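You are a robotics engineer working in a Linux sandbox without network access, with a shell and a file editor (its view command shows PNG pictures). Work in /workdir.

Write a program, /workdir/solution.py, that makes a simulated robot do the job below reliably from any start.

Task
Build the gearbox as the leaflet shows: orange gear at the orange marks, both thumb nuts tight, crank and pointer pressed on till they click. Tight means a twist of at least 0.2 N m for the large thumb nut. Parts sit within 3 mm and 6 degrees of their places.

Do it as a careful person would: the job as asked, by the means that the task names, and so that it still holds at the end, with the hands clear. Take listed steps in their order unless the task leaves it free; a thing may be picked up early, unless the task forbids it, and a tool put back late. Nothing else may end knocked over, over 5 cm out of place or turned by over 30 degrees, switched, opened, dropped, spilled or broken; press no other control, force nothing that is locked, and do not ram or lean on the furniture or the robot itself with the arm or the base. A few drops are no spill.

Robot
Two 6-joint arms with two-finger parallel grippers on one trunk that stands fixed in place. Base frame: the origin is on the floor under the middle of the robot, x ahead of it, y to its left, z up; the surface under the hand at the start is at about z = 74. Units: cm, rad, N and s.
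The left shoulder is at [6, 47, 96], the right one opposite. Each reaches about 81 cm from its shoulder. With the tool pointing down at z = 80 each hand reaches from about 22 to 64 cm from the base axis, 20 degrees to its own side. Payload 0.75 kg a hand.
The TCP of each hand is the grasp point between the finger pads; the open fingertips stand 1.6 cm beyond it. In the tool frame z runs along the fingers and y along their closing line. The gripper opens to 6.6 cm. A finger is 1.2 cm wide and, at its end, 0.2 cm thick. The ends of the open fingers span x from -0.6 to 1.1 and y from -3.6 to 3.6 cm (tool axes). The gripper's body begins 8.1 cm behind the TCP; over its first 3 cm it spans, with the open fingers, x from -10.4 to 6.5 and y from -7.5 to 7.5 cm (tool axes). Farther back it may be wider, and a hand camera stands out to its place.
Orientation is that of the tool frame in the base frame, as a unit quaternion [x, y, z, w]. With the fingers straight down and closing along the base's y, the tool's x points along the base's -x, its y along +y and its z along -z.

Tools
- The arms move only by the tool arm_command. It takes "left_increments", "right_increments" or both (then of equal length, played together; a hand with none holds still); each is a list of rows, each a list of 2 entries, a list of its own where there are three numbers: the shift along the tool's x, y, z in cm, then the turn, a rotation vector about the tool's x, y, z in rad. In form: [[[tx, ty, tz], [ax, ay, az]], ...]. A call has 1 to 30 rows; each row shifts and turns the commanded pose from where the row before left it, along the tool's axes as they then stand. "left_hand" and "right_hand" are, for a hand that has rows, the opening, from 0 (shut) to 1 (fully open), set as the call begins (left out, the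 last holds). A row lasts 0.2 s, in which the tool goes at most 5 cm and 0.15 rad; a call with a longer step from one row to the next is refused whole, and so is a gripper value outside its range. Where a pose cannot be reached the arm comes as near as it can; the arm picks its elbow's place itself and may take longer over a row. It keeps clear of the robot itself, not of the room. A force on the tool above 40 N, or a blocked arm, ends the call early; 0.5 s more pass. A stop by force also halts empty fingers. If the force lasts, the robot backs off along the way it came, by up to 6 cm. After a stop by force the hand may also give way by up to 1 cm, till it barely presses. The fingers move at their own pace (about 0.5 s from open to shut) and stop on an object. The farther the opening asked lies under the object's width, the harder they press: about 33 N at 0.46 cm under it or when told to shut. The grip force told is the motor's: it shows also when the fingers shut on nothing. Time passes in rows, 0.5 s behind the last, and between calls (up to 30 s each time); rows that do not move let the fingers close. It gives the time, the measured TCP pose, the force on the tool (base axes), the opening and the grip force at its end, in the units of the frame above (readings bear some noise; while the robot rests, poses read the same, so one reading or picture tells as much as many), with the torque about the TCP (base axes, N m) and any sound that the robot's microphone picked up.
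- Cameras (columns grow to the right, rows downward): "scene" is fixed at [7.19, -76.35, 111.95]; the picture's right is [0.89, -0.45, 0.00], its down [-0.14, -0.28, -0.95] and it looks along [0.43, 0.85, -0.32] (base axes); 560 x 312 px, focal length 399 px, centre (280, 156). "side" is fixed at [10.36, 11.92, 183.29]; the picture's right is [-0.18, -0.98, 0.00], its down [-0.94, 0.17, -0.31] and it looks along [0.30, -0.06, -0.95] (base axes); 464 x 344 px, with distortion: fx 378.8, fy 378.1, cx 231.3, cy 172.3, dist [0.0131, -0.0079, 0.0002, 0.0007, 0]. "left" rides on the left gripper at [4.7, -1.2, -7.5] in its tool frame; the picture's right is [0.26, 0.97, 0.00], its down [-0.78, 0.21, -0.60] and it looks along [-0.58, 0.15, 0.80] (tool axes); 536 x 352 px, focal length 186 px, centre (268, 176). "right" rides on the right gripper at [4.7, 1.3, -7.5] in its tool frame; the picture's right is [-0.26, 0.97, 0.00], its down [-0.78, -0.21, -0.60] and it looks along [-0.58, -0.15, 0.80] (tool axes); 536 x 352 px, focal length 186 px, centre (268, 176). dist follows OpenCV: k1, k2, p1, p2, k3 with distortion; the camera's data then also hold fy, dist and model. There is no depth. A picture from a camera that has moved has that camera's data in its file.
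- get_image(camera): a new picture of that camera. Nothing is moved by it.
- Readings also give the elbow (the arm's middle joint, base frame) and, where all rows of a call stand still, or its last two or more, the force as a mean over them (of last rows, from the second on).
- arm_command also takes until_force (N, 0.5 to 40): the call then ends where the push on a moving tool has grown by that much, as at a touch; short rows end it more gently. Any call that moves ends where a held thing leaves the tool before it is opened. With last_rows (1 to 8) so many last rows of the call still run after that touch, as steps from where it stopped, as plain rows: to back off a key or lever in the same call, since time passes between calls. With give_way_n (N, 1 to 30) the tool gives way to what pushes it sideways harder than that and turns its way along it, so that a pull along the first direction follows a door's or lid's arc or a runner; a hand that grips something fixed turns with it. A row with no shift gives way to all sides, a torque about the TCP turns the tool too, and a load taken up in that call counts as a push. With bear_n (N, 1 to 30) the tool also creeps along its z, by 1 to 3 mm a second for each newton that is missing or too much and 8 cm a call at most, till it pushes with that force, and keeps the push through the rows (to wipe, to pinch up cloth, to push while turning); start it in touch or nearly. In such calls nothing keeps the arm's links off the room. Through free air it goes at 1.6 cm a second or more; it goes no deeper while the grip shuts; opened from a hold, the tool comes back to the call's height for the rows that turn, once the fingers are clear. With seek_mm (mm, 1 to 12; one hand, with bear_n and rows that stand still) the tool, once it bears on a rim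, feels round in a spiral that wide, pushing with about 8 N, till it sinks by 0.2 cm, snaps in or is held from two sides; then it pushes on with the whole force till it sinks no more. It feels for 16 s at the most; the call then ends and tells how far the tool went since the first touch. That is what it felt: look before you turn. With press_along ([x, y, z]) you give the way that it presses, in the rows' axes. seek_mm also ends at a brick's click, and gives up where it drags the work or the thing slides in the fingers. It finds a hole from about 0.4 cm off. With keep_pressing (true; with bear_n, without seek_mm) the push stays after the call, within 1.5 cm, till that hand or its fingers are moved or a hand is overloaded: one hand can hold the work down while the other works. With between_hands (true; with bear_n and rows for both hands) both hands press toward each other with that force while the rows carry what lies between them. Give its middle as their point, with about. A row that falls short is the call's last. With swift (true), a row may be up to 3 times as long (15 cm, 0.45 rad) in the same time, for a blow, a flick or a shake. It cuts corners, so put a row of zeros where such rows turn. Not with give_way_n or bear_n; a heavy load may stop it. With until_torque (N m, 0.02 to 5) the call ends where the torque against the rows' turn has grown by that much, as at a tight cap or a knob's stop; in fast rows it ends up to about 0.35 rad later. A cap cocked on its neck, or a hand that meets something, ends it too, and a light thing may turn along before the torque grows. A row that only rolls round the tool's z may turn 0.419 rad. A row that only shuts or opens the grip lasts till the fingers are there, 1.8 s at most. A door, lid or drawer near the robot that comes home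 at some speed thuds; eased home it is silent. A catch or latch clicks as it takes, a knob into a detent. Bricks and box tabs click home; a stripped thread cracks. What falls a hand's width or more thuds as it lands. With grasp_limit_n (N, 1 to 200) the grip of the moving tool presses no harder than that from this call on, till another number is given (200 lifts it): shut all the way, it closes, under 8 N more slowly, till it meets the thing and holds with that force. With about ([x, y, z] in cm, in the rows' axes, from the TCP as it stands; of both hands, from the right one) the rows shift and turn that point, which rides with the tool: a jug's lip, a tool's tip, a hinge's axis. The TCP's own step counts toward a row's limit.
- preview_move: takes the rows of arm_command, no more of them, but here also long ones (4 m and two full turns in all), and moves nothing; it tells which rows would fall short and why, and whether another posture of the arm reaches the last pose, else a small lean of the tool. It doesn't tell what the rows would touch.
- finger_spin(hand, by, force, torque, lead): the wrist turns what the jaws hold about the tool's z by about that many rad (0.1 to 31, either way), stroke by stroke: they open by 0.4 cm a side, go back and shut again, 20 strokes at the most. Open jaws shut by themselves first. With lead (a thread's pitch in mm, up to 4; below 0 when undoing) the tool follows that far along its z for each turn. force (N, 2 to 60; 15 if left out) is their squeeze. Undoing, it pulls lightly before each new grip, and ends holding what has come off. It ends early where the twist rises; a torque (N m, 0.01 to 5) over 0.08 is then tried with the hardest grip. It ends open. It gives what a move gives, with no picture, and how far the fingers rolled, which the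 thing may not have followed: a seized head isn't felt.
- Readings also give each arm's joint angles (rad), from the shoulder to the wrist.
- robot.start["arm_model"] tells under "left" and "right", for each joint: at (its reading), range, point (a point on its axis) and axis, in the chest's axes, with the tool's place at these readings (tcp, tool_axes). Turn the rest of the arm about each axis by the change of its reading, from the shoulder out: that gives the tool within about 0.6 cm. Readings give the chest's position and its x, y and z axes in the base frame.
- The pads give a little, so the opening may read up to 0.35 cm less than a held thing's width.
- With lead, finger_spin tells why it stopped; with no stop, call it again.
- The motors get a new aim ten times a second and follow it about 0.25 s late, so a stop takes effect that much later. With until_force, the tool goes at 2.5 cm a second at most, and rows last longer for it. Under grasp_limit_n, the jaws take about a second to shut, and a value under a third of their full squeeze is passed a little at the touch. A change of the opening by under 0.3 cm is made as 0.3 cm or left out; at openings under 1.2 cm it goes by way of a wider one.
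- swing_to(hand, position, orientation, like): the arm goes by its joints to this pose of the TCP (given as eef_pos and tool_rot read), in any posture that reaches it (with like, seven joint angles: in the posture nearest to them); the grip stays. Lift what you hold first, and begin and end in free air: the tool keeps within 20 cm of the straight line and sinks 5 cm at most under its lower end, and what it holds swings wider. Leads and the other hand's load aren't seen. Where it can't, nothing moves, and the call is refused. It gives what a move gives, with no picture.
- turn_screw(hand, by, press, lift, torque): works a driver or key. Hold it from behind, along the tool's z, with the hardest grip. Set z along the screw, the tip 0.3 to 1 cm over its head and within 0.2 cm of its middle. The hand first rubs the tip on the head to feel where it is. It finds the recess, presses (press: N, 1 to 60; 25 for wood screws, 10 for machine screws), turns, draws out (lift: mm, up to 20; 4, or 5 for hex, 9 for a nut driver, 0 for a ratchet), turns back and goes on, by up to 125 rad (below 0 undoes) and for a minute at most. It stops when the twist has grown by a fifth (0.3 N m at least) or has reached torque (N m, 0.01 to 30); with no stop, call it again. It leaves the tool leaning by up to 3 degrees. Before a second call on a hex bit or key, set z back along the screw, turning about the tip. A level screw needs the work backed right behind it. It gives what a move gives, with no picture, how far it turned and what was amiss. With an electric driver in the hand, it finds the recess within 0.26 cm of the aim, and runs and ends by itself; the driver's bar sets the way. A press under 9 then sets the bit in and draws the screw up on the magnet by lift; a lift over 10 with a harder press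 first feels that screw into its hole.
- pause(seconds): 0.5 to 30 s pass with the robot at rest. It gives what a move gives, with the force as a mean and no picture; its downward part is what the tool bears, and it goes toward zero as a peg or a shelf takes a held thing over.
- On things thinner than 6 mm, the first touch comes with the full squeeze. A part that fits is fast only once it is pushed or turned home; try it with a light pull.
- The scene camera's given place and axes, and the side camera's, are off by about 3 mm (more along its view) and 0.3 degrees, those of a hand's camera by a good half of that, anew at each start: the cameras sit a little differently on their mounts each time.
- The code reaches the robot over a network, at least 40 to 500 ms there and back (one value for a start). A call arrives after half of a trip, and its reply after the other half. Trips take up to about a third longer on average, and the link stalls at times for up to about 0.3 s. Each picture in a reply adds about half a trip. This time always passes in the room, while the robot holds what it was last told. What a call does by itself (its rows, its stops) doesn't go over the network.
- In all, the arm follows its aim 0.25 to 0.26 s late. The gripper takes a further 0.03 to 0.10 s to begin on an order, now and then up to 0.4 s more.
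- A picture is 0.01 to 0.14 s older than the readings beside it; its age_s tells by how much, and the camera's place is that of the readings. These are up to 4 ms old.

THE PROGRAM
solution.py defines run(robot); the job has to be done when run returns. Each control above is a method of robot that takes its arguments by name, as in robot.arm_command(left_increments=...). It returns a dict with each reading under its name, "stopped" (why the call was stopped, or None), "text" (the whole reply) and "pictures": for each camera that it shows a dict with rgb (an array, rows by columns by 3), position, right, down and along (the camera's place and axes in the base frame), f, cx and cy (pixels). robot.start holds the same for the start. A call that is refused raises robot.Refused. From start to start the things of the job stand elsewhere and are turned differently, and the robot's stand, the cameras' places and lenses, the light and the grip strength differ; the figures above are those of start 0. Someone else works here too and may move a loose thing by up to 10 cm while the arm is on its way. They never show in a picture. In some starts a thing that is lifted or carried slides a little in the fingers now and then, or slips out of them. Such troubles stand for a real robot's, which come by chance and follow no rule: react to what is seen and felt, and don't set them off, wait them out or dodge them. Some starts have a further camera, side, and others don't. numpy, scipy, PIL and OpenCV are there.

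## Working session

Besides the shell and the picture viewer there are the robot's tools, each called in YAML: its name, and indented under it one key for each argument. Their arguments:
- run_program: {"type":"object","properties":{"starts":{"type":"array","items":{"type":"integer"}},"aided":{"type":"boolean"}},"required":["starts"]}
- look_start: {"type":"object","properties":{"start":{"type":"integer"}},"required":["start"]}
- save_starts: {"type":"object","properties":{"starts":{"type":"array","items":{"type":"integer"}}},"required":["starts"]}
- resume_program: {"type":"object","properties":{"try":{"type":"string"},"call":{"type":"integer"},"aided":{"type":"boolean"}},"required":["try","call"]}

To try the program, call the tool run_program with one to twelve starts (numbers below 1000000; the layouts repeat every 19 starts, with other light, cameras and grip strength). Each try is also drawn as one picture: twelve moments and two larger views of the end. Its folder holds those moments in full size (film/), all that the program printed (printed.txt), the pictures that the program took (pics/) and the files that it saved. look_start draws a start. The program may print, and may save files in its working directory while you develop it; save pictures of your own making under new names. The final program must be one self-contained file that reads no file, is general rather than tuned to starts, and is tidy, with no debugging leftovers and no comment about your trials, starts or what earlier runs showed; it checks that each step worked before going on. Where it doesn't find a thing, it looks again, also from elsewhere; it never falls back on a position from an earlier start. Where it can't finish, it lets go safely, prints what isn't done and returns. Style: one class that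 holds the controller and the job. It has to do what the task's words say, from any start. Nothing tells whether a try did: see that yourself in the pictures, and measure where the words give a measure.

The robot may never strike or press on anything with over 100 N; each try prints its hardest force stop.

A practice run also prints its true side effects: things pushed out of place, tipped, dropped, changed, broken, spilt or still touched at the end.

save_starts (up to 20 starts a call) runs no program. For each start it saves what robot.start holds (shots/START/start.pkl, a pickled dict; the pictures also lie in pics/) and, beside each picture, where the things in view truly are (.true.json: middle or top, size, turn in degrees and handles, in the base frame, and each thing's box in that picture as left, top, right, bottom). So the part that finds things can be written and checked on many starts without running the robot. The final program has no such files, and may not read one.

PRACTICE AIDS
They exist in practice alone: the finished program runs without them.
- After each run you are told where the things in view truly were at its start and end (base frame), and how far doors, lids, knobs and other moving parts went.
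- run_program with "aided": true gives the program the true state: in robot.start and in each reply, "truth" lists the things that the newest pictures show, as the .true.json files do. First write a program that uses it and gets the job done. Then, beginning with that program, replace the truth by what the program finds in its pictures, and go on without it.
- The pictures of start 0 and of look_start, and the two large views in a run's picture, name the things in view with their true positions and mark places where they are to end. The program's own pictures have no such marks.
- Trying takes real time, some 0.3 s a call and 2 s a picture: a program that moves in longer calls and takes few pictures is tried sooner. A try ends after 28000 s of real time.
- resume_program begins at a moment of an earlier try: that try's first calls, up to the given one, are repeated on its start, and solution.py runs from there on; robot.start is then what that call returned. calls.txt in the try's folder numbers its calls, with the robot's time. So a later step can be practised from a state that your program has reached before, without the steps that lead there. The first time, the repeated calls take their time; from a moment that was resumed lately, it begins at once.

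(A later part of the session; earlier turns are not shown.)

```bash
cd /workdir && cat src/a_geo.py
```

```text
import math
from types import SimpleNamespace as Record

import cv2
import numpy as np
from scipy.linalg import block_diag
from scipy.spatial import ConvexHull
from scipy.spatial.transform import Rotation

cv2.setNumThreads(1)
UP = np.array([0., 0., 1.])
DOWN = np.diag([-1., 1., -1.])
TABLE = 74.


# ---------------------------------------------------------------- frames

def turn(vector):
    """Rotation matrix of a rotation vector."""
    return cv2.Rodrigues(np.asarray(vector, float).reshape(3))[0]


def turn_vector(rot):
    return Rotation.from_matrix(rot).as_rotvec()


def about_y(angle):
    c, s = math.cos(angle), math.sin(angle)
    return np.array([[c, 0, s], [0, 1, 0], [-s, 0, c]])


def about_z(angle):
    c, s = math.cos(angle), math.sin(angle)
    return np.array([[c, -s, 0], [s, c, 0], [0, 0, 1]])


def aligning(start, end):
    """The shortest rotation that takes one unit vector to another."""
    axis = np.cross(start, end)
    size = np.linalg.norm(axis)
    return turn(axis / size * math.atan2(size, start @ end) if size > 1e-9 else [0, math.pi * (start @ end < 0), 0])


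def frame(place=(0, 0, 0), rot=None):
    out = np.eye(4)
    out[:3, 3] = place
    if rot is not None:
        out[:3, :3] = rot
    return out


def inverse(f):
    return frame(-f[:3, :3].T @ f[:3, 3], f[:3, :3].T)


def apply(f, points):
    return np.asarray(points) @ f[:3, :3].T + f[:3, 3]


def shifted(f, by):
    return frame(f[:3, 3] + by, f[:3, :3])


def spun(f, angle):
    return frame(f[:3, 3], f[:3, :3] @ about_z(angle))


def turned(f, vector, about):
    """A frame turned by a rotation vector about a point."""
    rot = turn(vector)
    return frame(about + rot @ (f[:3, 3] - about), rot @ f[:3, :3])


def lever(place, rot):
    """Maps a shift and a turn about a place, in the axes rot, to a twist about the origin."""
    return np.block([[rot, np.cross(np.eye(3), place) @ rot], [np.zeros((3, 3)), rot]])


def tilt_of(f):
    return math.acos(min(1., max(-1., f[2, 2])))


def ramp(value, low, high):
    return np.clip((value - low) / (high - low), 0, 1)


def select(record, keep):
    return Record(**{name: value[keep] for name, value in vars(record).items()})


# ---------------------------------------------------------------- arm

UPPER_ARM, ELBOW_BEND, FOREARM, WRIST = math.hypot(30, 6), math.atan2(6, 30), 30., 20.
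STRETCH = 59.4
STIFFNESS = np.array([4300., 26500., 22700., 1040., 3700., 1040.])
FRICTION, LOAD_FRICTION = np.array([5.6, 4.4, 2.7, 1.4, 1., 4.7]) / 1000, .43
FINGERTIP = np.array([.36, 0., 1.61])


def links(shoulder, q):
    """The tool's frame, and a point on the axis and the axis of each joint."""
    upper = about_z(q[0]) @ about_y(q[1])
    elbow = shoulder + upper @ [6., 0., 30.]
    fore = upper @ about_y(q[2])
    wrist = elbow + fore[:, 2] * FOREARM
    hand = fore @ about_z(q[3]) @ about_y(q[4])
    return (frame(wrist + hand[:, 2] * WRIST, hand @ about_z(q[5])),
            np.array([shoulder, shoulder, elbow, wrist, wrist, wrist]),
            np.array([UP, upper[:, 1], upper[:, 1], fore[:, 2], hand[:, 1], hand[:, 2]]))


def joints_for(shoulder, pose, stretch=UPPER_ARM + FOREARM - 1e-6):
    """Joint angles for one or many tool poses, with the wrist drawn in where it is too far, and the wrist's distance."""
    x, y, z = np.moveaxis(pose[..., :3, 3] - WRIST * pose[..., :3, 2] - shoulder, -1, 0)
    distance = np.sqrt(x ** 2 + y ** 2 + z ** 2)
    drawn = np.minimum(distance, stretch)
    bend = np.arccos(np.clip((drawn ** 2 - UPPER_ARM ** 2 - FOREARM ** 2) / (2 * UPPER_ARM * FOREARM), -1, 1))
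    lean = np.arccos(np.clip(z / drawn, -1, 1)) - np.arctan2(FOREARM * np.sin(bend), UPPER_ARM + FOREARM * np.cos(bend))
    heading = np.arctan2(y, x)
    c, s, cos, sin = (f(angle)[..., None] for angle in (heading, lean + bend) for f in (np.cos, np.sin))
    outward, across = c * pose[..., 0, :3] + s * pose[..., 1, :3], c * pose[..., 1, :3] - s * pose[..., 0, :3]
    under, along = cos * outward - sin * pose[..., 2, :3], sin * outward + cos * pose[..., 2, :3]
    return np.stack([heading, lean - ELBOW_BEND, bend + ELBOW_BEND, np.arctan2(across[..., 2], under[..., 2]),
                     np.arccos(np.clip(along[..., 2], -1, 1)), np.arctan2(along[..., 1], -along[..., 0])], -1), distance


def sag(shoulder, q, push):
    """How far the arm's weight and a push of the fingertips bend each joint away from its command."""
    tool, points, axes = links(shoulder, q)
    torque = np.zeros((6, 3))
    for point, force, carriers in ((points[2], -7.4 * UP, 2), (points[3], -8 * UP, 3), (apply(tool, FINGERTIP), -.5 * UP - push, 6)):
        torque[:carriers] += np.cross(point - points[:carriers], force)
    return (torque * axes).sum(1) / STIFFNESS


def leaning(heading, tilt):
    """The tool's orientation with level closing line, the fingers leaning toward a heading."""
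    return about_z(heading) @ about_y(-tilt) @ DOWN


# ---------------------------------------------------------------- solids

def ring(radius, centre=(0, 0), count=24):
    angle = np.arange(count) * 2 * np.pi / count
    radius = radius * (1 + np.pi ** 2 / (3 * count ** 2))
    return np.add(centre, radius * np.c_[np.cos(angle), np.sin(angle)])


def rectangle(left, right, near, far):
    return np.array([[left, near], [right, near], [right, far], [left, far]], float)


def rounded(half_length, half_width, radius):
    """A rectangle with round corners and further points along its long sides."""
    corner = ring(radius, count=16)
    corners = corner + np.sign(corner + 1e-9) * [half_length - radius, half_width - radius]
    sides = [[x, y] for x in np.linspace(-.8, .8, 9) * half_length for y in (-half_width, half_width)]
    return np.vstack([corners, sides])


def solid(colour, *layers, sign=1, sigma=1., shows=None):
    """Convex hull of outlines, each given as (points, height); a single one is a flat patch.

    Its edge is looked for in the map of its colour (sign -1: it has less of it than what lies around),
    and trusted to sigma, one number or one for each layer. A patch with less of it may show another colour.
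    """
    points = np.vstack([np.c_[outline, np.full(len(outline), z)] for outline, z in layers])
    sigmas = np.repeat(np.broadcast_to(sigma, len(layers)), [len(outline) for outline, _ in layers])
    flat = len(layers) == 1
    planes = None if flat else np.unique(ConvexHull(points).equations.round(4), axis=0)
    return Record(points=points, planes=planes, colour=colour, sign=sign, sigmas=sigmas, flat=flat,
                  shows=colour if sign > 0 else shows)


def cylinder(colour, radius, low, high, centre=(0, 0), chamfer=0., count=24, **more):
    layers = [(ring(radius, centre, count), low + chamfer), (ring(radius, centre, count), high - chamfer)]
    layers += [(ring(radius - chamfer, centre, count), z) for z in (low, high) if chamfer]
    return solid(colour, *layers, **more)


def prism(colour, outline, low, high, **more):
    return solid(colour, (outline, low), (outline, high), **more)


def depth_in(part, points):
    """How far the points lie outside a solid, at the least; below zero inside."""
    return (points @ part.planes[:, :3].T + part.planes[:, 3]).max(1)


def cloud(solids, spacing):
    """Points spread over the surfaces of solids."""
    found = []
    for part in solids:
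        for a, b, c in part.points[ConvexHull(part.points).simplices]:
            count = int(max(np.linalg.norm(b - a), np.linalg.norm(c - a), np.linalg.norm(c - b)) / spacing * 1.5) + 1
            u, v = np.array([(i, j) for i in range(count + 1) for j in range(count + 1 - i)]).T / count
            found.append(a + np.outer(u, b - a) + np.outer(v, c - a))
    found = np.vstack(found)
    found = found[np.argsort(-np.linalg.norm(found - found.mean(0), axis=1))]
    return found[np.unique(np.round(found / spacing), axis=0, return_index=True)[1]]


def hidden(solids, eye, points, margin):
    """Which of the points lie behind one of the solids, seen from the eye (all in the solids' frame)."""
    out = np.zeros(len(points), bool)
    rays = points - eye
    for part in solids:
        slope = rays @ part.planes[:, :3].T + 1e-12
        cross = (margin - part.planes[:, 3] - part.planes[:, :3] @ eye) / slope
        enter = np.where(slope < 0, cross, 0).max(1)
        out |= (enter < np.minimum(np.where(slope > 0, cross, 1).min(1), .975)) & (enter > 0)
    return out


# ---------------------------------------------------------------- pictures

WOOD = np.array([210., 181., 131.])
REDNESS = np.array([1, -.5, -.5])
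COLOURS = (None, 'orange', 'yellow', 'green', 'blue', 'red', 'seal', 'dark', 'white')


def wood_gain(rgb):
    """Gains per channel that bring the table top in a picture to its standard colour."""
    pixels = rgb[::3, ::3].reshape(-1, 3).astype(float) + 4
    x, y = np.log(pixels[:, 0] / pixels[:, 1]), np.log(pixels[:, 1] / pixels[:, 2])
    wood = (x > .03) & (x < .35) & (y > .18) & (y < .6) & (pixels[:, 0] > 110) & (pixels[:, 0] < 256)
    return (WOOD + 4) / np.median(pixels[wood], axis=0) if wood.sum() > 400 else None


def colour_maps(rgb):
    """For each colour a picture that is higher on things of that colour than around them."""
    r, g, b = cv2.split(cv2.log(cv2.GaussianBlur(rgb, (0, 0), .8) + 6))
    x, y = r - g, g - b
    lit = ramp(np.maximum(r, np.maximum(g, b)), 3.3, 3.7)
    return {
        'orange': lit * ramp(x, .25, .5) * ramp(y - .35 * x, .1, .3),
        'yellow': lit * ramp(y, .5, .85) * ramp(x, .42, .3) * ramp(x, -.35, -.2),
        'green': lit * ramp(x, -.08, -.45) * ramp(y, -.15, .05),
        'blue': lit * ramp(y, -.15, -.6) * ramp(x, .25, .1),
        'red': lit * ramp(x, .35, .75) * ramp(y - .35 * x, .15, -.05) * ramp(y, -.3, -.18),
        'seal': lit * ramp(x - np.abs(y), .03, .3),
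        'dark': -1.2 * r,
        'white': 2.5 * b,
    }


def colour_masks(view):
    """For each colour, and for wood and for pale grey, the pixels that have it, by one or more thresholds."""
    r, g, b = cv2.split(cv2.GaussianBlur(view.rgb, (0, 0), .8) + 6)
    x, y = np.log(r / g), np.log(g / b)
    grey = (np.hypot(x, y) < .22) | (np.maximum(r, np.maximum(g, b)) < 45)
    masks = {colour: [view.maps[colour] > .5] for colour in COLOURS[1:6]}
    masks['seal'] = [view.maps['seal'] > level for level in (.5, .2)]
    masks['dark'] = [grey & (g < level) for level in (105, 130, 80)]
    masks['white'] = [grey & (b > level) for level in (222, 200, 240)]
    masks['wood'] = [(np.abs(x - .145) < .1) & (np.abs(y - .33) < .15) & (r > 80)]
    masks['pale'] = [(np.hypot(x, y - .03) < .15) & (g > 115)]
    return masks


def project(view, points):
    """Pixels of points that are given in the camera's frame."""
    return view.f * points[:, :2] / np.maximum(points[:, 2:], .05) + view.centre


def pick(picture, pixels):
    pixels = pixels.astype(np.float32)
    return cv2.remap(picture, pixels[..., 0], pixels[..., 1], cv2.INTER_LINEAR, borderMode=cv2.BORDER_REPLICATE)


def hull(view, points):
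    """The corners of a convex thing's outline: their numbers and their pixels."""
    ahead = np.flatnonzero(points[:, 2] > .8)
    if len(ahead) < 3:
        return ahead[:0], np.zeros((0, 2))
    pixels = project(view, points[ahead])
    order = cv2.convexHull(pixels.astype(np.float32), returnPoints=False)[:, 0]
    return ahead[order], pixels[order]


def fill(mask, pixels, value=255):
    if len(pixels) > 2:
        cv2.fillConvexPoly(mask, np.round(np.clip(pixels, -2e4, 2e4) * 8).astype(np.int32), value, shift=3)


def paint(view, solids, to_camera, size, corner=0., zoom=1.):
    """Draws solids into a window of the picture; each pixel holds the number of its colour."""
    out = np.zeros(size, np.uint8)
    placed = [(part, apply(to_camera, part.points)) for part in solids]
    for part, seen in sorted(placed, key=lambda item: 0 if item[0].flat else -np.linalg.norm(item[1].mean(0))):
        if not (part.flat and to_camera[:3, 2] @ seen[0] > 0):
            fill(out, (hull(view, seen)[1] - corner + .5) * zoom - .5, COLOURS.index(part.shows))
    return out


def middle_of(mask):
    moments = cv2.moments(mask.astype(np.uint8), True)
    return np.array([moments['m10'], moments['m01']]) / moments['m00'] if moments['m00'] else None


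def grown(mask, pixels):
    return cv2.dilate(mask.astype(np.uint8), np.ones((2 * pixels + 1,) * 2, np.uint8)) > 0


def climb(score, pose, moves, sizes=(1, .5, .25)):
    """Tries the moves, each a function of a pose and a size, for as long as they raise the score."""
    best = score(pose)
    for size in sizes:
        for _ in range(5):
            before = best
            for move in moves:
                for sign in (1, -1):
                    trial = move(pose, sign * size)
                    value = score(trial)
                    if value > best:
                        best, pose = value, trial
                        break
            if best < before + .003:
                break
    return best, pose


def outline(view, solids, to_camera, step=3.):
    """Points on the outline of a thing, in its own frame, with their normals in the picture."""
    shapes, filled, rows = [], {}, []
    for part in solids:
        seen = apply(to_camera, part.points)
        order, pixels = hull(view, seen)
        if len(order) > 2 and not (part.flat and to_camera[:3, 2] @ seen[0] > 0):
            shapes.append((part, order, pixels, seen[:, 2]))
            if not part.flat:
                fill(filled.setdefault(part.colour, np.zeros(view.free.shape, np.uint8)), pixels)
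    for part, order, pixels, depth in shapes:
        after = np.roll(order, -1)
        side = np.roll(pixels, -1, 0) - pixels
        length = np.hypot(*side.T) + 1e-9
        ends = np.cumsum(length)
        at = np.arange(step / 2, min(ends[-1], 6000), step)
        k = np.searchsorted(ends, at)
        share = 1 - (ends[k] - at) / length[k]
        first, second = order[k], after[k]
        weight = share * depth[first] / (share * depth[first] + (1 - share) * depth[second])
        pixel = pixels[k] + share[:, None] * side[k]
        normal = side[k][:, ::-1] * [1, -1] / length[k][:, None]
        sigma = np.maximum(part.sigmas[first], part.sigmas[second])
        keep = (pixel > 3).all(1) & (pixel < np.array(view.free.shape[::-1]) - 4).all(1) & np.isfinite(sigma)
        if keep.any():
            keep &= pick(view.free, pixel[None])[0] > 200
            if not part.flat:
                keep &= pick(filled[part.colour], (pixel + 1.8 * normal)[None])[0] < 100
            points = part.points[first] + weight[:, None] * (part.points[second] - part.points[first])
            rows.append((points[keep], part.sign * normal[keep], np.full(keep.sum(), part.colour), sigma[keep]))
    rows.append((np.zeros((0, 3)), np.zeros((0, 2)), np.zeros(0, str), np.zeros(0)))
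    return Record(**dict(zip(('points', 'normals', 'colours', 'sigmas'), map(np.concatenate, zip(*rows)))))


def find_edges(view, pixels, normals, colours, reach):
    """How far along its normal each point's edge lies, and how clear it is."""
    offsets = np.arange(-reach - 4, reach + 5.)
    lines = pixels[:, None] + offsets[None, :, None] * normals[:, None]
    level = np.zeros(lines.shape[:2], np.float32)
    for colour in set(colours):
        mine = colours == colour
        level[mine] = pick(view.maps[colour], lines[mine])
    score = (level[:, 2:-6] + level[:, 3:-5] - level[:, 5:-3] - level[:, 6:-2]) / 2
    free = pick(view.free, lines) > 200
    score = (np.minimum(score, .6) + .05 * score) * (free[:, 4:-4] & free[:, 2:-6] & free[:, 6:-2])
    best = np.argmax(score * np.exp(-.5 * (offsets[4:-4] / reach) ** 2), 1)
    clear, coarse = score[np.arange(len(pixels)), best], offsets[4:-4][best]
    fine = np.arange(-3, 3.1, .5)
    lines = pixels[:, None] + (coarse[:, None] + fine)[..., None] * normals[:, None]
    along = normals[:, None, ::-1] * [.7, -.7]
    rgb = pick(view.rgb, lines + along) + pick(view.rgb, lines - along)
    change = rgb[:, 1:4].sum(1) - rgb[:, -4:-1].sum(1)
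    change[colours == 'seal'] = REDNESS
    slope = np.maximum(np.einsum('nkc,nc->nk', rgb[:, :-2] - rgb[:, 2:], change), 0)
    slope = np.maximum(slope - .5 * slope.max(1, keepdims=True), 0) + 1e-9
    return coarse + slope @ fine[1:-1] / slope.sum(1), clear
```

```bash
cd /workdir && cat src/b_shapes.py
```

```text
# ---------------------------------------------------------------- the gripper and the parts

WIDEST = 6.6
TIP_HALF = .49
DECK = 2.15
POCKETS = (-6., -2., 2., 6.)
STUDS = (-10.2, 10.2)
STUD_TOP = 9.9
LEAFLET, LEAFLET_LEAN = (42., 29.7), .42
TILTS = np.radians([0, 8, 15, 22, 29, 36, 42, 47, 52])


def finger(side, opening):
    """The solids of a finger: its tapering end, its bow and its root."""
    def section(left, right, inner, outer, z):
        return rectangle(left, right, side * (opening / 2 + inner), side * (opening / 2 + outer)), z
    return [solid('dark', section(-.13, .85, 0, .19, 1.61), section(-2.2, 2.12, .54, 2.73, -4.5)),
            solid('dark', section(-2.2, 2.4, .1, 2.7, -4.5), section(-2.2, 3.2, .1, 2.9, -5.5),
                  section(-2.2, 2.6, .1, 3., -6.5)),
            solid('dark', section(-2.2, 2.6, .1, 3., -6.3), section(-2.2, 2.2, .1, 4.2, -8.1))]


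HAND_BODY = [prism(None, rectangle(-3.5, 3.5, -7.5, 7.5), -12., -8.1),
             prism(None, rectangle(-10.4, -3, -2.6, 2.6), -14., -8.1),
             prism(None, rectangle(2.9, 6.5, -3.1, 3.1), -11., -6.5),
             cylinder(None, 4.2, -22., -12., count=8)]


def grips(points, width, headings=(0.,), tilts=TILTS, cost=0.):
    """Tool frames in a part's frame, with the lowest corner of the fingertips at the level of a point."""
    found = []
    for point in points:
        for heading in headings:
            for tilt in tilts:
                rot = leaning(heading, tilt)
                along = np.clip(tilt, -.33, .33)
                place = point + UP * (TIP_HALF - abs(along)) * abs(math.sin(tilt)) - rot @ (FINGERTIP + [along, 0, 0])
                found.append(Record(frame=frame(place, rot), width=width, tilt=tilt, cost=cost))
    return found


def shape(colour, edges, bulk, holds=(), rests=(), symmetry=0, teeth=None, stable=(0,), regrip=2.5, looks=None, level=.2):
    """A kind of part. Symmetry counts its like positions about z (0: round); rests are ways it can lie."""
    points = np.vstack([part.points for part in bulk])
    centre = (points.min(0) + points.max(0)) / 2
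    rests = [aligning(np.array(down) / np.linalg.norm(down), -UP) for down in [-UP, *rests]]
    return Record(colour=colour, edges=edges, bulk=bulk, grips=list(holds), symmetry=symmetry, teeth=teeth,
                  rests=rests, stable=[rests[k] for k in stable], regrip=regrip,
                  looks=looks or edges, level=TABLE + level, points=points, cloud=cloud(bulk, .8), centre=centre,
                  radius=np.linalg.norm(points - centre, axis=1).max())


def gear_shape(colour, count, low, height, pinion):
    pitch, high = count / 8, low + .78
    core = [cylinder(colour, .472, 0, height, chamfer=.09, count=16), cylinder(colour, .736, 1.6, 5.95, count=16)]
    if pinion:
        core.append(cylinder(colour, 1.45, high, high + 1.05, count=16, sigma=np.inf))
    tooth = np.array([(pitch + r, side * w) for r, w in ((-.4, .18), (0, .13), (.22, .06)) for side in (-1, 1)])
    teeth = [prism(colour, tooth @ about_z(2 * np.pi * k / count)[:2, :2], low, high) for k in range(count)]
    lying = [(low + .1, 0, -pitch + .2), (height - high, 0, pitch - .2)]
    return shape(colour, core + [cylinder(colour, pitch - .31, low, high)] + teeth,
                 core + [cylinder(colour, pitch + .1, low, high, count=16)],
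                 grips([(0, 0, height - 1.4)], .95), lying,
                 teeth=Record(count=count, radius=pitch + .05, level=(low + high) / 2),
                 looks=core + [cylinder(colour, pitch + .03, low, high, count=16)])


def base_shape():
    block = solid('dark', (rounded(11.7, 4.18, .4), DECK), (rounded(11.75, 4.26, .4), .45), sigma=(1, 4))
    marks = [solid('dark', (rectangle(-11.22, -7.8, side * 1.98, side * 3.66), DECK), sign=-1, shows='orange')
             for side in (-1, 1)]
    studs = [cylinder(None, .42, DECK, STUD_TOP, (x, 0), count=8) for x in STUDS]
    return shape('dark', [block] + marks, [prism('dark', rectangle(-11.7, 11.7, -4.2, 4.2), .1, DECK)] + studs, symmetry=1, level=.1)


def bearing_shape():
    seal = [solid('seal', (ring(1.13), .8)), solid('seal', (ring(.67), .8), sign=-1)]
    return shape('seal', seal, [cylinder(None, 1.3, 0, .8, count=12)], grips([(0, 0, .42)], 2.6), level=.7)


def sleeve_shape():
    body = [cylinder('dark', .79, 0, 5, chamfer=.05)]
    return shape('dark', body, [cylinder('dark', .79, 0, 5, count=12)], grips([(0, 0, 3.3)], 1.6), [(1, 0, 0)])


def bridge_shape():
    holes = [(ring(1.33, (x, 0)), 1.) for x in POCKETS] + [(ring(.44, (x, 0)), 1.) for x in STUDS]
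    edges = [solid('white', (rounded(11.62, 1.81, .43), 1.))] + [solid('white', hole, sign=-1, sigma=2) for hole in holes]
    return shape('white', edges, [prism('white', rectangle(-11.6, 11.6, -1.8, 1.8), 0, 1)],
                 grips([(0, 0, .1)], 3.6, tilts=TILTS[:7]) + grips([(-4, 0, .1), (4, 0, .1)], 3.6, tilts=TILTS[:6], cost=3),
                 symmetry=2, level=1.1)


def nut_shape():
    body = cylinder('blue', 1.31, 0, 1.3, chamfer=.08, sigma=1.5)
    return shape('blue', [body, solid('blue', (ring(.55), 1.3), sign=-1)], [cylinder('blue', 1.31, 0, 1.3, count=12)],
                 grips([(0, 0, .3)], 2.65), [(1, 0, 0)])


def crank_shape():
    arm = np.vstack([ring(.68, count=16), ring(.68, (2.41, 0), 16)])
    parts = [cylinder('orange', .945, 0, 1.6, chamfer=.05), prism('orange', arm, 1.15, 1.57),
             cylinder('dark', .63, 1.57, 3.73, (2.41, 0), chamfer=.06)]
    sides = [(-.13, side, .08) for side in (-1, 1)]
    holds = grips([(0, 0, .4)], 1.9, (0, np.pi), TILTS[:6])
    holds += grips([(1.06, 0, .8)], 4.05, (np.pi / 2, -np.pi / 2), np.r_[TILTS, -TILTS[6:]])
    return shape('orange', parts, parts, holds, sides + [(1.15, 0, -2.15), (-2.13, 0, 2.7)], symmetry=1)


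def pointer_shape():
    parts = [cylinder('red', .937, 0, 1.58, chamfer=.04), prism('red', np.vstack([ring(.937), [2.57, 0]]), 1.2, 1.58)]
    holds = grips([(0, 0, .45)], 1.9, np.radians([0, 20, -20, 180, 160, 200]))
    return shape('red', parts, parts, holds, [(0, 0, 1), (1.2, 0, -1.63), (.36, .93, 0), (.36, -.93, 0)], symmetry=1)
```

```bash
cd /workdir && cat src/c_core.py
```

```text
# ---------------------------------------------------------------- the controller

JOINT_OFFSET = np.array([.015, .012, .014, .04, .022, .05])
JOINT_WANDER = np.array([.002, .002, .003, .006, .005, .006])
NO_PUSH = np.zeros(3)
FREE = 1e3
AREA = np.array([[14, -62], [90, 82]])
GRID = np.mgrid[AREA[0, 0]:AREA[1, 0], AREA[0, 1]:AREA[1, 1], TABLE:TABLE + 1].reshape(3, -1).T


def tool_for(target, held, like=None):
    """The tool pose that brings a part held so to the target; with like, the part may spin to keep the tool so."""
    if like is None:
        return target @ inverse(held)
    rot = aligning(like @ held[:3, 2], target[:3, 2]) @ like
    return frame(target[:3, 3] - rot @ held[:3, 3], rot)


def cheapest_way(cost, regrip):
    """The cost and the (grip, place) pairs of the cheapest way from place 0 to place 1, in up to four grips."""
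    reached, steps, best = np.r_[0, np.full(cost.shape[1] - 1, np.inf)], [], (np.inf, [])
    for count in range(4):
        taken = reached + cost
        put = taken.min(1)[:, None] + cost + regrip * (count > 0)
        steps.append((taken.argmin(1), put.argmin(0)))
        reached = put.min(0)
        if reached[1] < best[0]:
            way, place = [], 1
            for source, by in reversed(steps):
                way = [(by[place], source[by[place]]), (by[place], place)] + way
                place = source[by[place]]
            best = reached[1], way
        reached[:2] = np.inf
    return best


class Unfinished(Exception):
    """A step that could not be done."""


class GearboxBuilder:
    """Builds the gearbox with two soft arms.

    One Kalman filter holds the poses of all parts, the errors of the joints and the mounts of the hand cameras.
    Every picture corrects it by the parts' outlines, and every move is aimed with it.
    """

    def __init__(self, robot):
        self.robot = robot
        self.cov = np.zeros((0, 0))
        self.things = []
        self.hands = [self.new_hand(name) for name in ('left', 'right')]
        self.base = self.new_part('base', base_shape())
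        bearing, sleeve, nut = bearing_shape(), sleeve_shape(), nut_shape()
        self.bearings = [self.new_part('bearing', bearing) for _ in range(8)]
        self.gears = [self.new_part(f'{colour} gear', gear_shape(colour, *more)) for colour, *more in (
            ('orange', 10, 1.68, 9.3, False), ('blue', 22, 1.74, 7.7, True),
            ('yellow', 22, 2.74, 7.7, True), ('green', 22, 3.74, 9.3, False))]
        self.sleeves = [self.new_part('sleeve', sleeve) for _ in STUDS]
        self.bridge = self.new_part('bridge', bridge_shape())
        self.nuts = [self.new_part('thumb nut', nut) for _ in STUDS]
        self.pointer = self.new_part('pointer', pointer_shape())
        self.crank = self.new_part('crank', crank_shape())
        self.parts = [thing for thing in self.things if thing.shape]
        self.leaflet = None
        self.wood, self.paper = np.zeros((2, len(GRID)))
        self.reply = robot.start

    # ------------------------------------------------------------ what is known

    def new_thing(self, name, sigmas, **more):
        at = slice(len(self.cov), len(self.cov) + len(sigmas))
        self.cov = block_diag(self.cov, np.diag(np.square(sigmas)))
        self.things.append(Record(**{'name': name, 'at': at, 'parent': None, 'pose': None, 'shape': None, **more}))
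        return self.things[-1]

    def new_part(self, name, kind):
        return self.new_thing(name, np.zeros(6), shape=kind, fitted=False, support=None, sure=False)

    def new_hand(self, name):
        start = self.robot.start
        shoulder = np.add(start['arm_model'][name]['point'][1], np.round(start['chest position'], 1))
        hand = self.new_thing(name, np.r_[JOINT_OFFSET, JOINT_WANDER], shoulder=shoulder, error=np.zeros(12), held=None,
                              joints=None, gain=np.ones(3), bias=np.zeros(6), push=NO_PUSH, synced=False, parked=False)
        self.read(hand, start)
        hand.command = links(shoulder, hand.joints)[0]
        picture = start['pictures'][name]
        axes = Rotation.from_matrix(np.array([picture[key] for key in ('right', 'down', 'along')]).T).as_matrix()
        hand.camera = self.new_thing('camera', [.15, .15, .2, .004, .004, .004], parent=hand,
                                     pose=inverse(hand.command) @ frame(picture['position'], axes))
        return hand

    def read(self, hand, reply):
        """Takes over a hand's readings; the joints' passing errors fade as the arm moves on."""
        pose = frame(reply[f'{hand.name}_eef_pos'], Rotation.from_quat(reply[f'{hand.name}_tool_rot']).as_matrix())
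        joints = joints_for(hand.shoulder, pose)[0]
        if hand.joints is not None:
            kept = math.exp(-np.linalg.norm(joints - hand.joints))
            at = slice(hand.at.start + 6, hand.at.stop)
            hand.error[6:] *= kept
            self.cov[at] *= kept
            self.cov[:, at] *= kept
            self.cov[at, at] += np.diag(JOINT_WANDER ** 2 * (1 - kept ** 2))
        hand.joints, hand.opening = joints, reply[f'{hand.name}_opening']
        hand.force = np.array(reply.get(f'{hand.name}_mean force', reply[f'{hand.name}_wrist_force']))

    def pose_of(self, thing):
        if hasattr(thing, 'joints'):
            return links(thing.shoulder, thing.joints + thing.error[:6] + thing.error[6:])[0]
        return thing.pose if thing.parent is None else self.pose_of(thing.parent) @ thing.pose

    def jacobian(self, thing):
        """The twist of a thing about the origin for a change of each number in the filter."""
        if thing is None:
            return np.zeros((6, len(self.cov)))
        out = self.jacobian(thing.parent)
        if hasattr(thing, 'joints'):
            _, points, axes = links(thing.shoulder, thing.joints + thing.error[:6] + thing.error[6:])
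            out[:, thing.at] = np.tile(np.c_[np.cross(points, axes), axes].T, 2)
        elif thing.at is not None:
            axes = np.eye(3) if thing.parent is None else self.pose_of(thing.parent)[:3, :3]
            out[:, thing.at] = lever(self.pose_of(thing)[:3, 3], axes)
        return out

    def change(self, step):
        for thing in self.things:
            part = step[thing.at]
            if hasattr(thing, 'joints'):
                thing.error += part
            elif thing.pose is not None and part.any():
                thing.pose = frame(thing.pose[:3, 3] + part[:3], turn(part[3:]) @ thing.pose[:3, :3])

    def loosen(self, thing, sigmas, about=None):
        """Allows for a thing having shifted, and turned about a point, by about so much, in its parent's frame."""
        spread = lever(np.zeros(3) if about is None else about - thing.pose[:3, 3], np.eye(3)) * sigmas
        self.cov[thing.at, thing.at] += spread @ spread.T

    def assume(self, thing, pose, sigmas, parent=None):
        """Forgets what was known of a thing and takes it to be at a pose in its parent's frame."""
        thing.pose, thing.parent = pose, parent
        self.cov[thing.at] = self.cov[:, thing.at] = 0
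        self.loosen(thing, sigmas)

    def attach(self, thing, parent, sigmas):
        """From now on the thing rides with this parent."""
        pose = self.pose_of(thing)
        carrier = np.eye(4) if parent is None else self.pose_of(parent)
        rows = np.linalg.solve(lever(pose[:3, 3], carrier[:3, :3]), self.jacobian(thing) - self.jacobian(parent))
        self.cov[thing.at] = rows @ self.cov
        self.cov[:, thing.at] = self.cov @ rows.T
        thing.pose, thing.parent = inverse(carrier) @ pose, parent
        self.loosen(thing, sigmas)

    def pin(self, thing, other, pose, sigmas, axes):
        """Takes as measured that a thing stands to another as it would at this pose; the sigmas are in the given axes."""
        now = self.pose_of(thing)
        rows = np.linalg.solve(lever(now[:3, 3], axes), self.jacobian(thing) - self.jacobian(other))
        miss = np.r_[(pose - now)[:3, 3] @ axes, turn_vector(pose[:3, :3] @ now[:3, :3].T) @ axes]
        gain = self.cov @ rows.T @ np.linalg.inv(rows @ self.cov @ rows.T + np.diag(np.square(sigmas)))
        self.change(gain @ miss)
        self.cov -= gain @ rows @ self.cov

    # ------------------------------------------------------------ seeing

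    def photograph(self, hand):
        picture = self.robot.get_image(camera=hand.name)['pictures'][hand.name]
        rgb = picture['rgb'][:int(picture['cy'] + .4 * picture['f'])]
        gain = wood_gain(rgb)
        if gain is not None:
            hand.gain = gain
        view = Record(hand=hand, camera=self.pose_of(hand.camera), f=picture['f'], centre=np.array([picture['cx'], picture['cy']]) - .5,
                      rgb=(rgb * hand.gain).astype(np.float32))
        view.maps = colour_maps(view.rgb)
        view.masks = colour_masks(view)
        covered = np.zeros(rgb.shape[:2], np.uint8)
        for part in finger(-1, hand.opening) + finger(1, hand.opening):
            fill(covered, hull(view, apply(inverse(hand.camera.pose), part.points))[1])
        view.free = 255 - cv2.dilate(covered, np.ones((7, 7), np.uint8))
        return view

    def in_view(self, view, farthest=45.):
        to_camera = inverse(view.camera)
        found = []
        for part in self.parts:
            if part.pose is not None:
                centre = apply(to_camera @ self.pose_of(part), part.shape.centre)
                if -part.shape.radius < centre[2] and np.linalg.norm(centre) < farthest + part.shape.radius:
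                    pixels = project(view, apply(to_camera @ self.pose_of(part), part.shape.points))
                    if (pixels.max(0) > 0).all() and (pixels.min(0) < view.free.shape[::-1]).all():
                        found.append(part)
        return found

    def visible_outline(self, view, thing, others):
        camera, pose = self.pose_of(view.hand.camera), self.pose_of(thing)
        samples = outline(view, thing.shape.edges, inverse(camera) @ pose)
        points, eye = apply(pose, samples.points), camera[:3, 3]
        rays = (points - eye) / np.linalg.norm(points - eye, axis=1)[:, None]
        keep = np.ones(len(points), bool)
        for other in others:
            to_other = inverse(self.pose_of(other))
            toward = apply(inverse(to_other), other.shape.centre) - eye
            near = toward @ toward - (rays @ toward) ** 2 < (other.shape.radius + .3) ** 2
            solids = [part for part in other.shape.bulk if other is not thing or part.colour is None]
            if near.any() and (other is not thing or thing is self.base):
                keep[near] &= ~hidden(solids, apply(to_other, eye), apply(to_other, points[near]), .12)
        return select(samples, keep)

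    def match_teeth(self, view, gear):
        """Spins a gear's model so that its teeth lie where the picture has them."""
        teeth = gear.shape.teeth
        angles = np.arange(8 * teeth.count) * np.pi / (4 * teeth.count)
        points = np.c_[ring(teeth.radius, count=len(angles)), np.full(len(angles), teeth.level)]
        pixels = project(view, apply(inverse(self.pose_of(view.hand.camera)) @ self.pose_of(gear), points))[None]
        free = (pick(view.free, pixels)[0] > 200) & (pixels[0] > 0).all(1)
        level = pick(view.maps[gear.shape.colour], pixels)[0]
        level = (level - sum(np.roll(level, k) for k in range(-4, 4)) / 8) * free
        wave = level @ np.exp(1j * teeth.count * angles)
        if abs(wave) > 2:
            gear.pose = spun(gear.pose, np.angle(wave) / teeth.count)
            axis = gear.pose[:3, 2]
            self.cov[gear.at, gear.at][3:, 3:] += np.outer(axis, axis) * (.5 / teeth.count) ** 2

    def edge_rows(self, view, thing, samples, share, farthest=24):
        """How far the picture's edges lie from a thing's outline, and how a twist of the thing moves that."""
        camera = self.pose_of(view.hand.camera)
        points = apply(self.pose_of(thing), samples.points)
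        seen = apply(inverse(camera), points)
        slope = np.c_[samples.normals, -(samples.normals * seen[:, :2]).sum(1) / seen[:, 2]]
        slope = view.f / seen[:, 2:] * slope @ camera[:3, :3].T
        rows = np.c_[slope, np.cross(points, slope)]
        relative = self.jacobian(thing) - self.jacobian(view.hand.camera)
        spread = np.sqrt(np.maximum(((rows @ (relative @ self.cov @ relative.T)) * rows).sum(1), 0))
        reach = int(max(3, share * min(2.5 * np.percentile(spread, 80), farthest)))
        found, clear = find_edges(view, project(view, seen), samples.normals, samples.colours, reach)
        return Record(rows=rows, relative=relative, found=found, clear=clear > .14, sigmas=samples.sigmas, reach=reach)

    def correct(self, view, things, farthest=24):
        """Fits the things' outlines to the picture; each thing's support tells how much of its outline was found."""
        others, total, samples, gain = self.in_view(view), np.zeros(len(self.cov)), {}, None
        for thing in things:
            thing.support = None
        for stage, share in enumerate((1, .5, .25, .1, 0)):
            fits = []
            for thing in things:
                if stage in (0, 2):
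                    if thing.shape.teeth:
                        self.match_teeth(view, thing)
                    samples[id(thing)] = self.visible_outline(view, thing, others)
                if len(samples[id(thing)].points) >= 14:
                    fit = self.edge_rows(view, thing, samples[id(thing)], share, farthest)
                    if stage >= 3:
                        thing.support = np.mean(fit.clear & (np.abs(fit.found) < 1.2 + .3 * fit.sigmas))
                    if stage < 3 or thing.support > .4:
                        fits.append(fit)
            step, gain = self.solve(fits, total)
            self.change(step)
            total += step
        if gain is not None:
            self.cov -= gain @ self.cov
            self.cov = (self.cov + self.cov.T) / 2
        view.camera = self.pose_of(view.hand.camera)

    def solve(self, fits, total):
        """One robust step of the filter, given how far it has gone from its prior, and the filter's gain."""
        if not fits:
            return -total, None
        relative = np.vstack([fit.relative for fit in fits])
        spread = self.cov @ relative.T
        step = np.zeros(len(total))
        for _ in range(3):
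            weights, pulls = [], []
            for fit in fits:
                scale = fit.sigmas * max(.6, fit.reach / 4)
                miss = (fit.found - fit.rows @ (fit.relative @ step)) / scale
                weight = fit.clear / scale ** 2 / (1 + miss ** 2) / max(1, len(scale) / 30)
                swell = fit.rows.T @ weight / (weight.sum() + 1 / .25 ** 2)
                weights.append(fit.rows.T @ (fit.rows * weight[:, None]) - np.outer(swell, fit.rows.T @ weight))
                pulls.append(fit.rows.T @ (weight * fit.found) - swell * (weight @ fit.found))
            weight = block_diag(*weights)
            blend = spread @ np.linalg.inv(np.eye(len(weight)) + weight @ relative @ spread)
            step = blend @ (np.concatenate(pulls) + weight @ relative @ total) - total
        return step, blend @ weight @ relative

    def fit_mount(self, view):
        """Finds from the fingertips in the picture how the camera sits on the hand."""
        hand = view.hand
        tips = Record(parent=hand, pose=np.eye(4), at=None)
        total, free = np.zeros(len(self.cov)), view.free
        view.free = np.full_like(free, 255)
        for share in (1.3, .7, .4, .2, 0):
            samples = outline(view, [finger(side, hand.opening)[0] for side in (-1, 1)], inverse(hand.camera.pose))
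            step, gain = self.solve([self.edge_rows(view, tips, select(samples, samples.points[:, 2] > -.8), share)], total)
            self.change(step)
            total += step
        self.cov -= gain @ self.cov
        view.free = free

    def look(self, hand):
        view = self.photograph(hand)
        self.cov[hand.at, hand.at][6:, 6:] += np.diag(np.square(.25 * JOINT_WANDER))
        self.correct(view, self.in_view(view, 32.))
        return view
```

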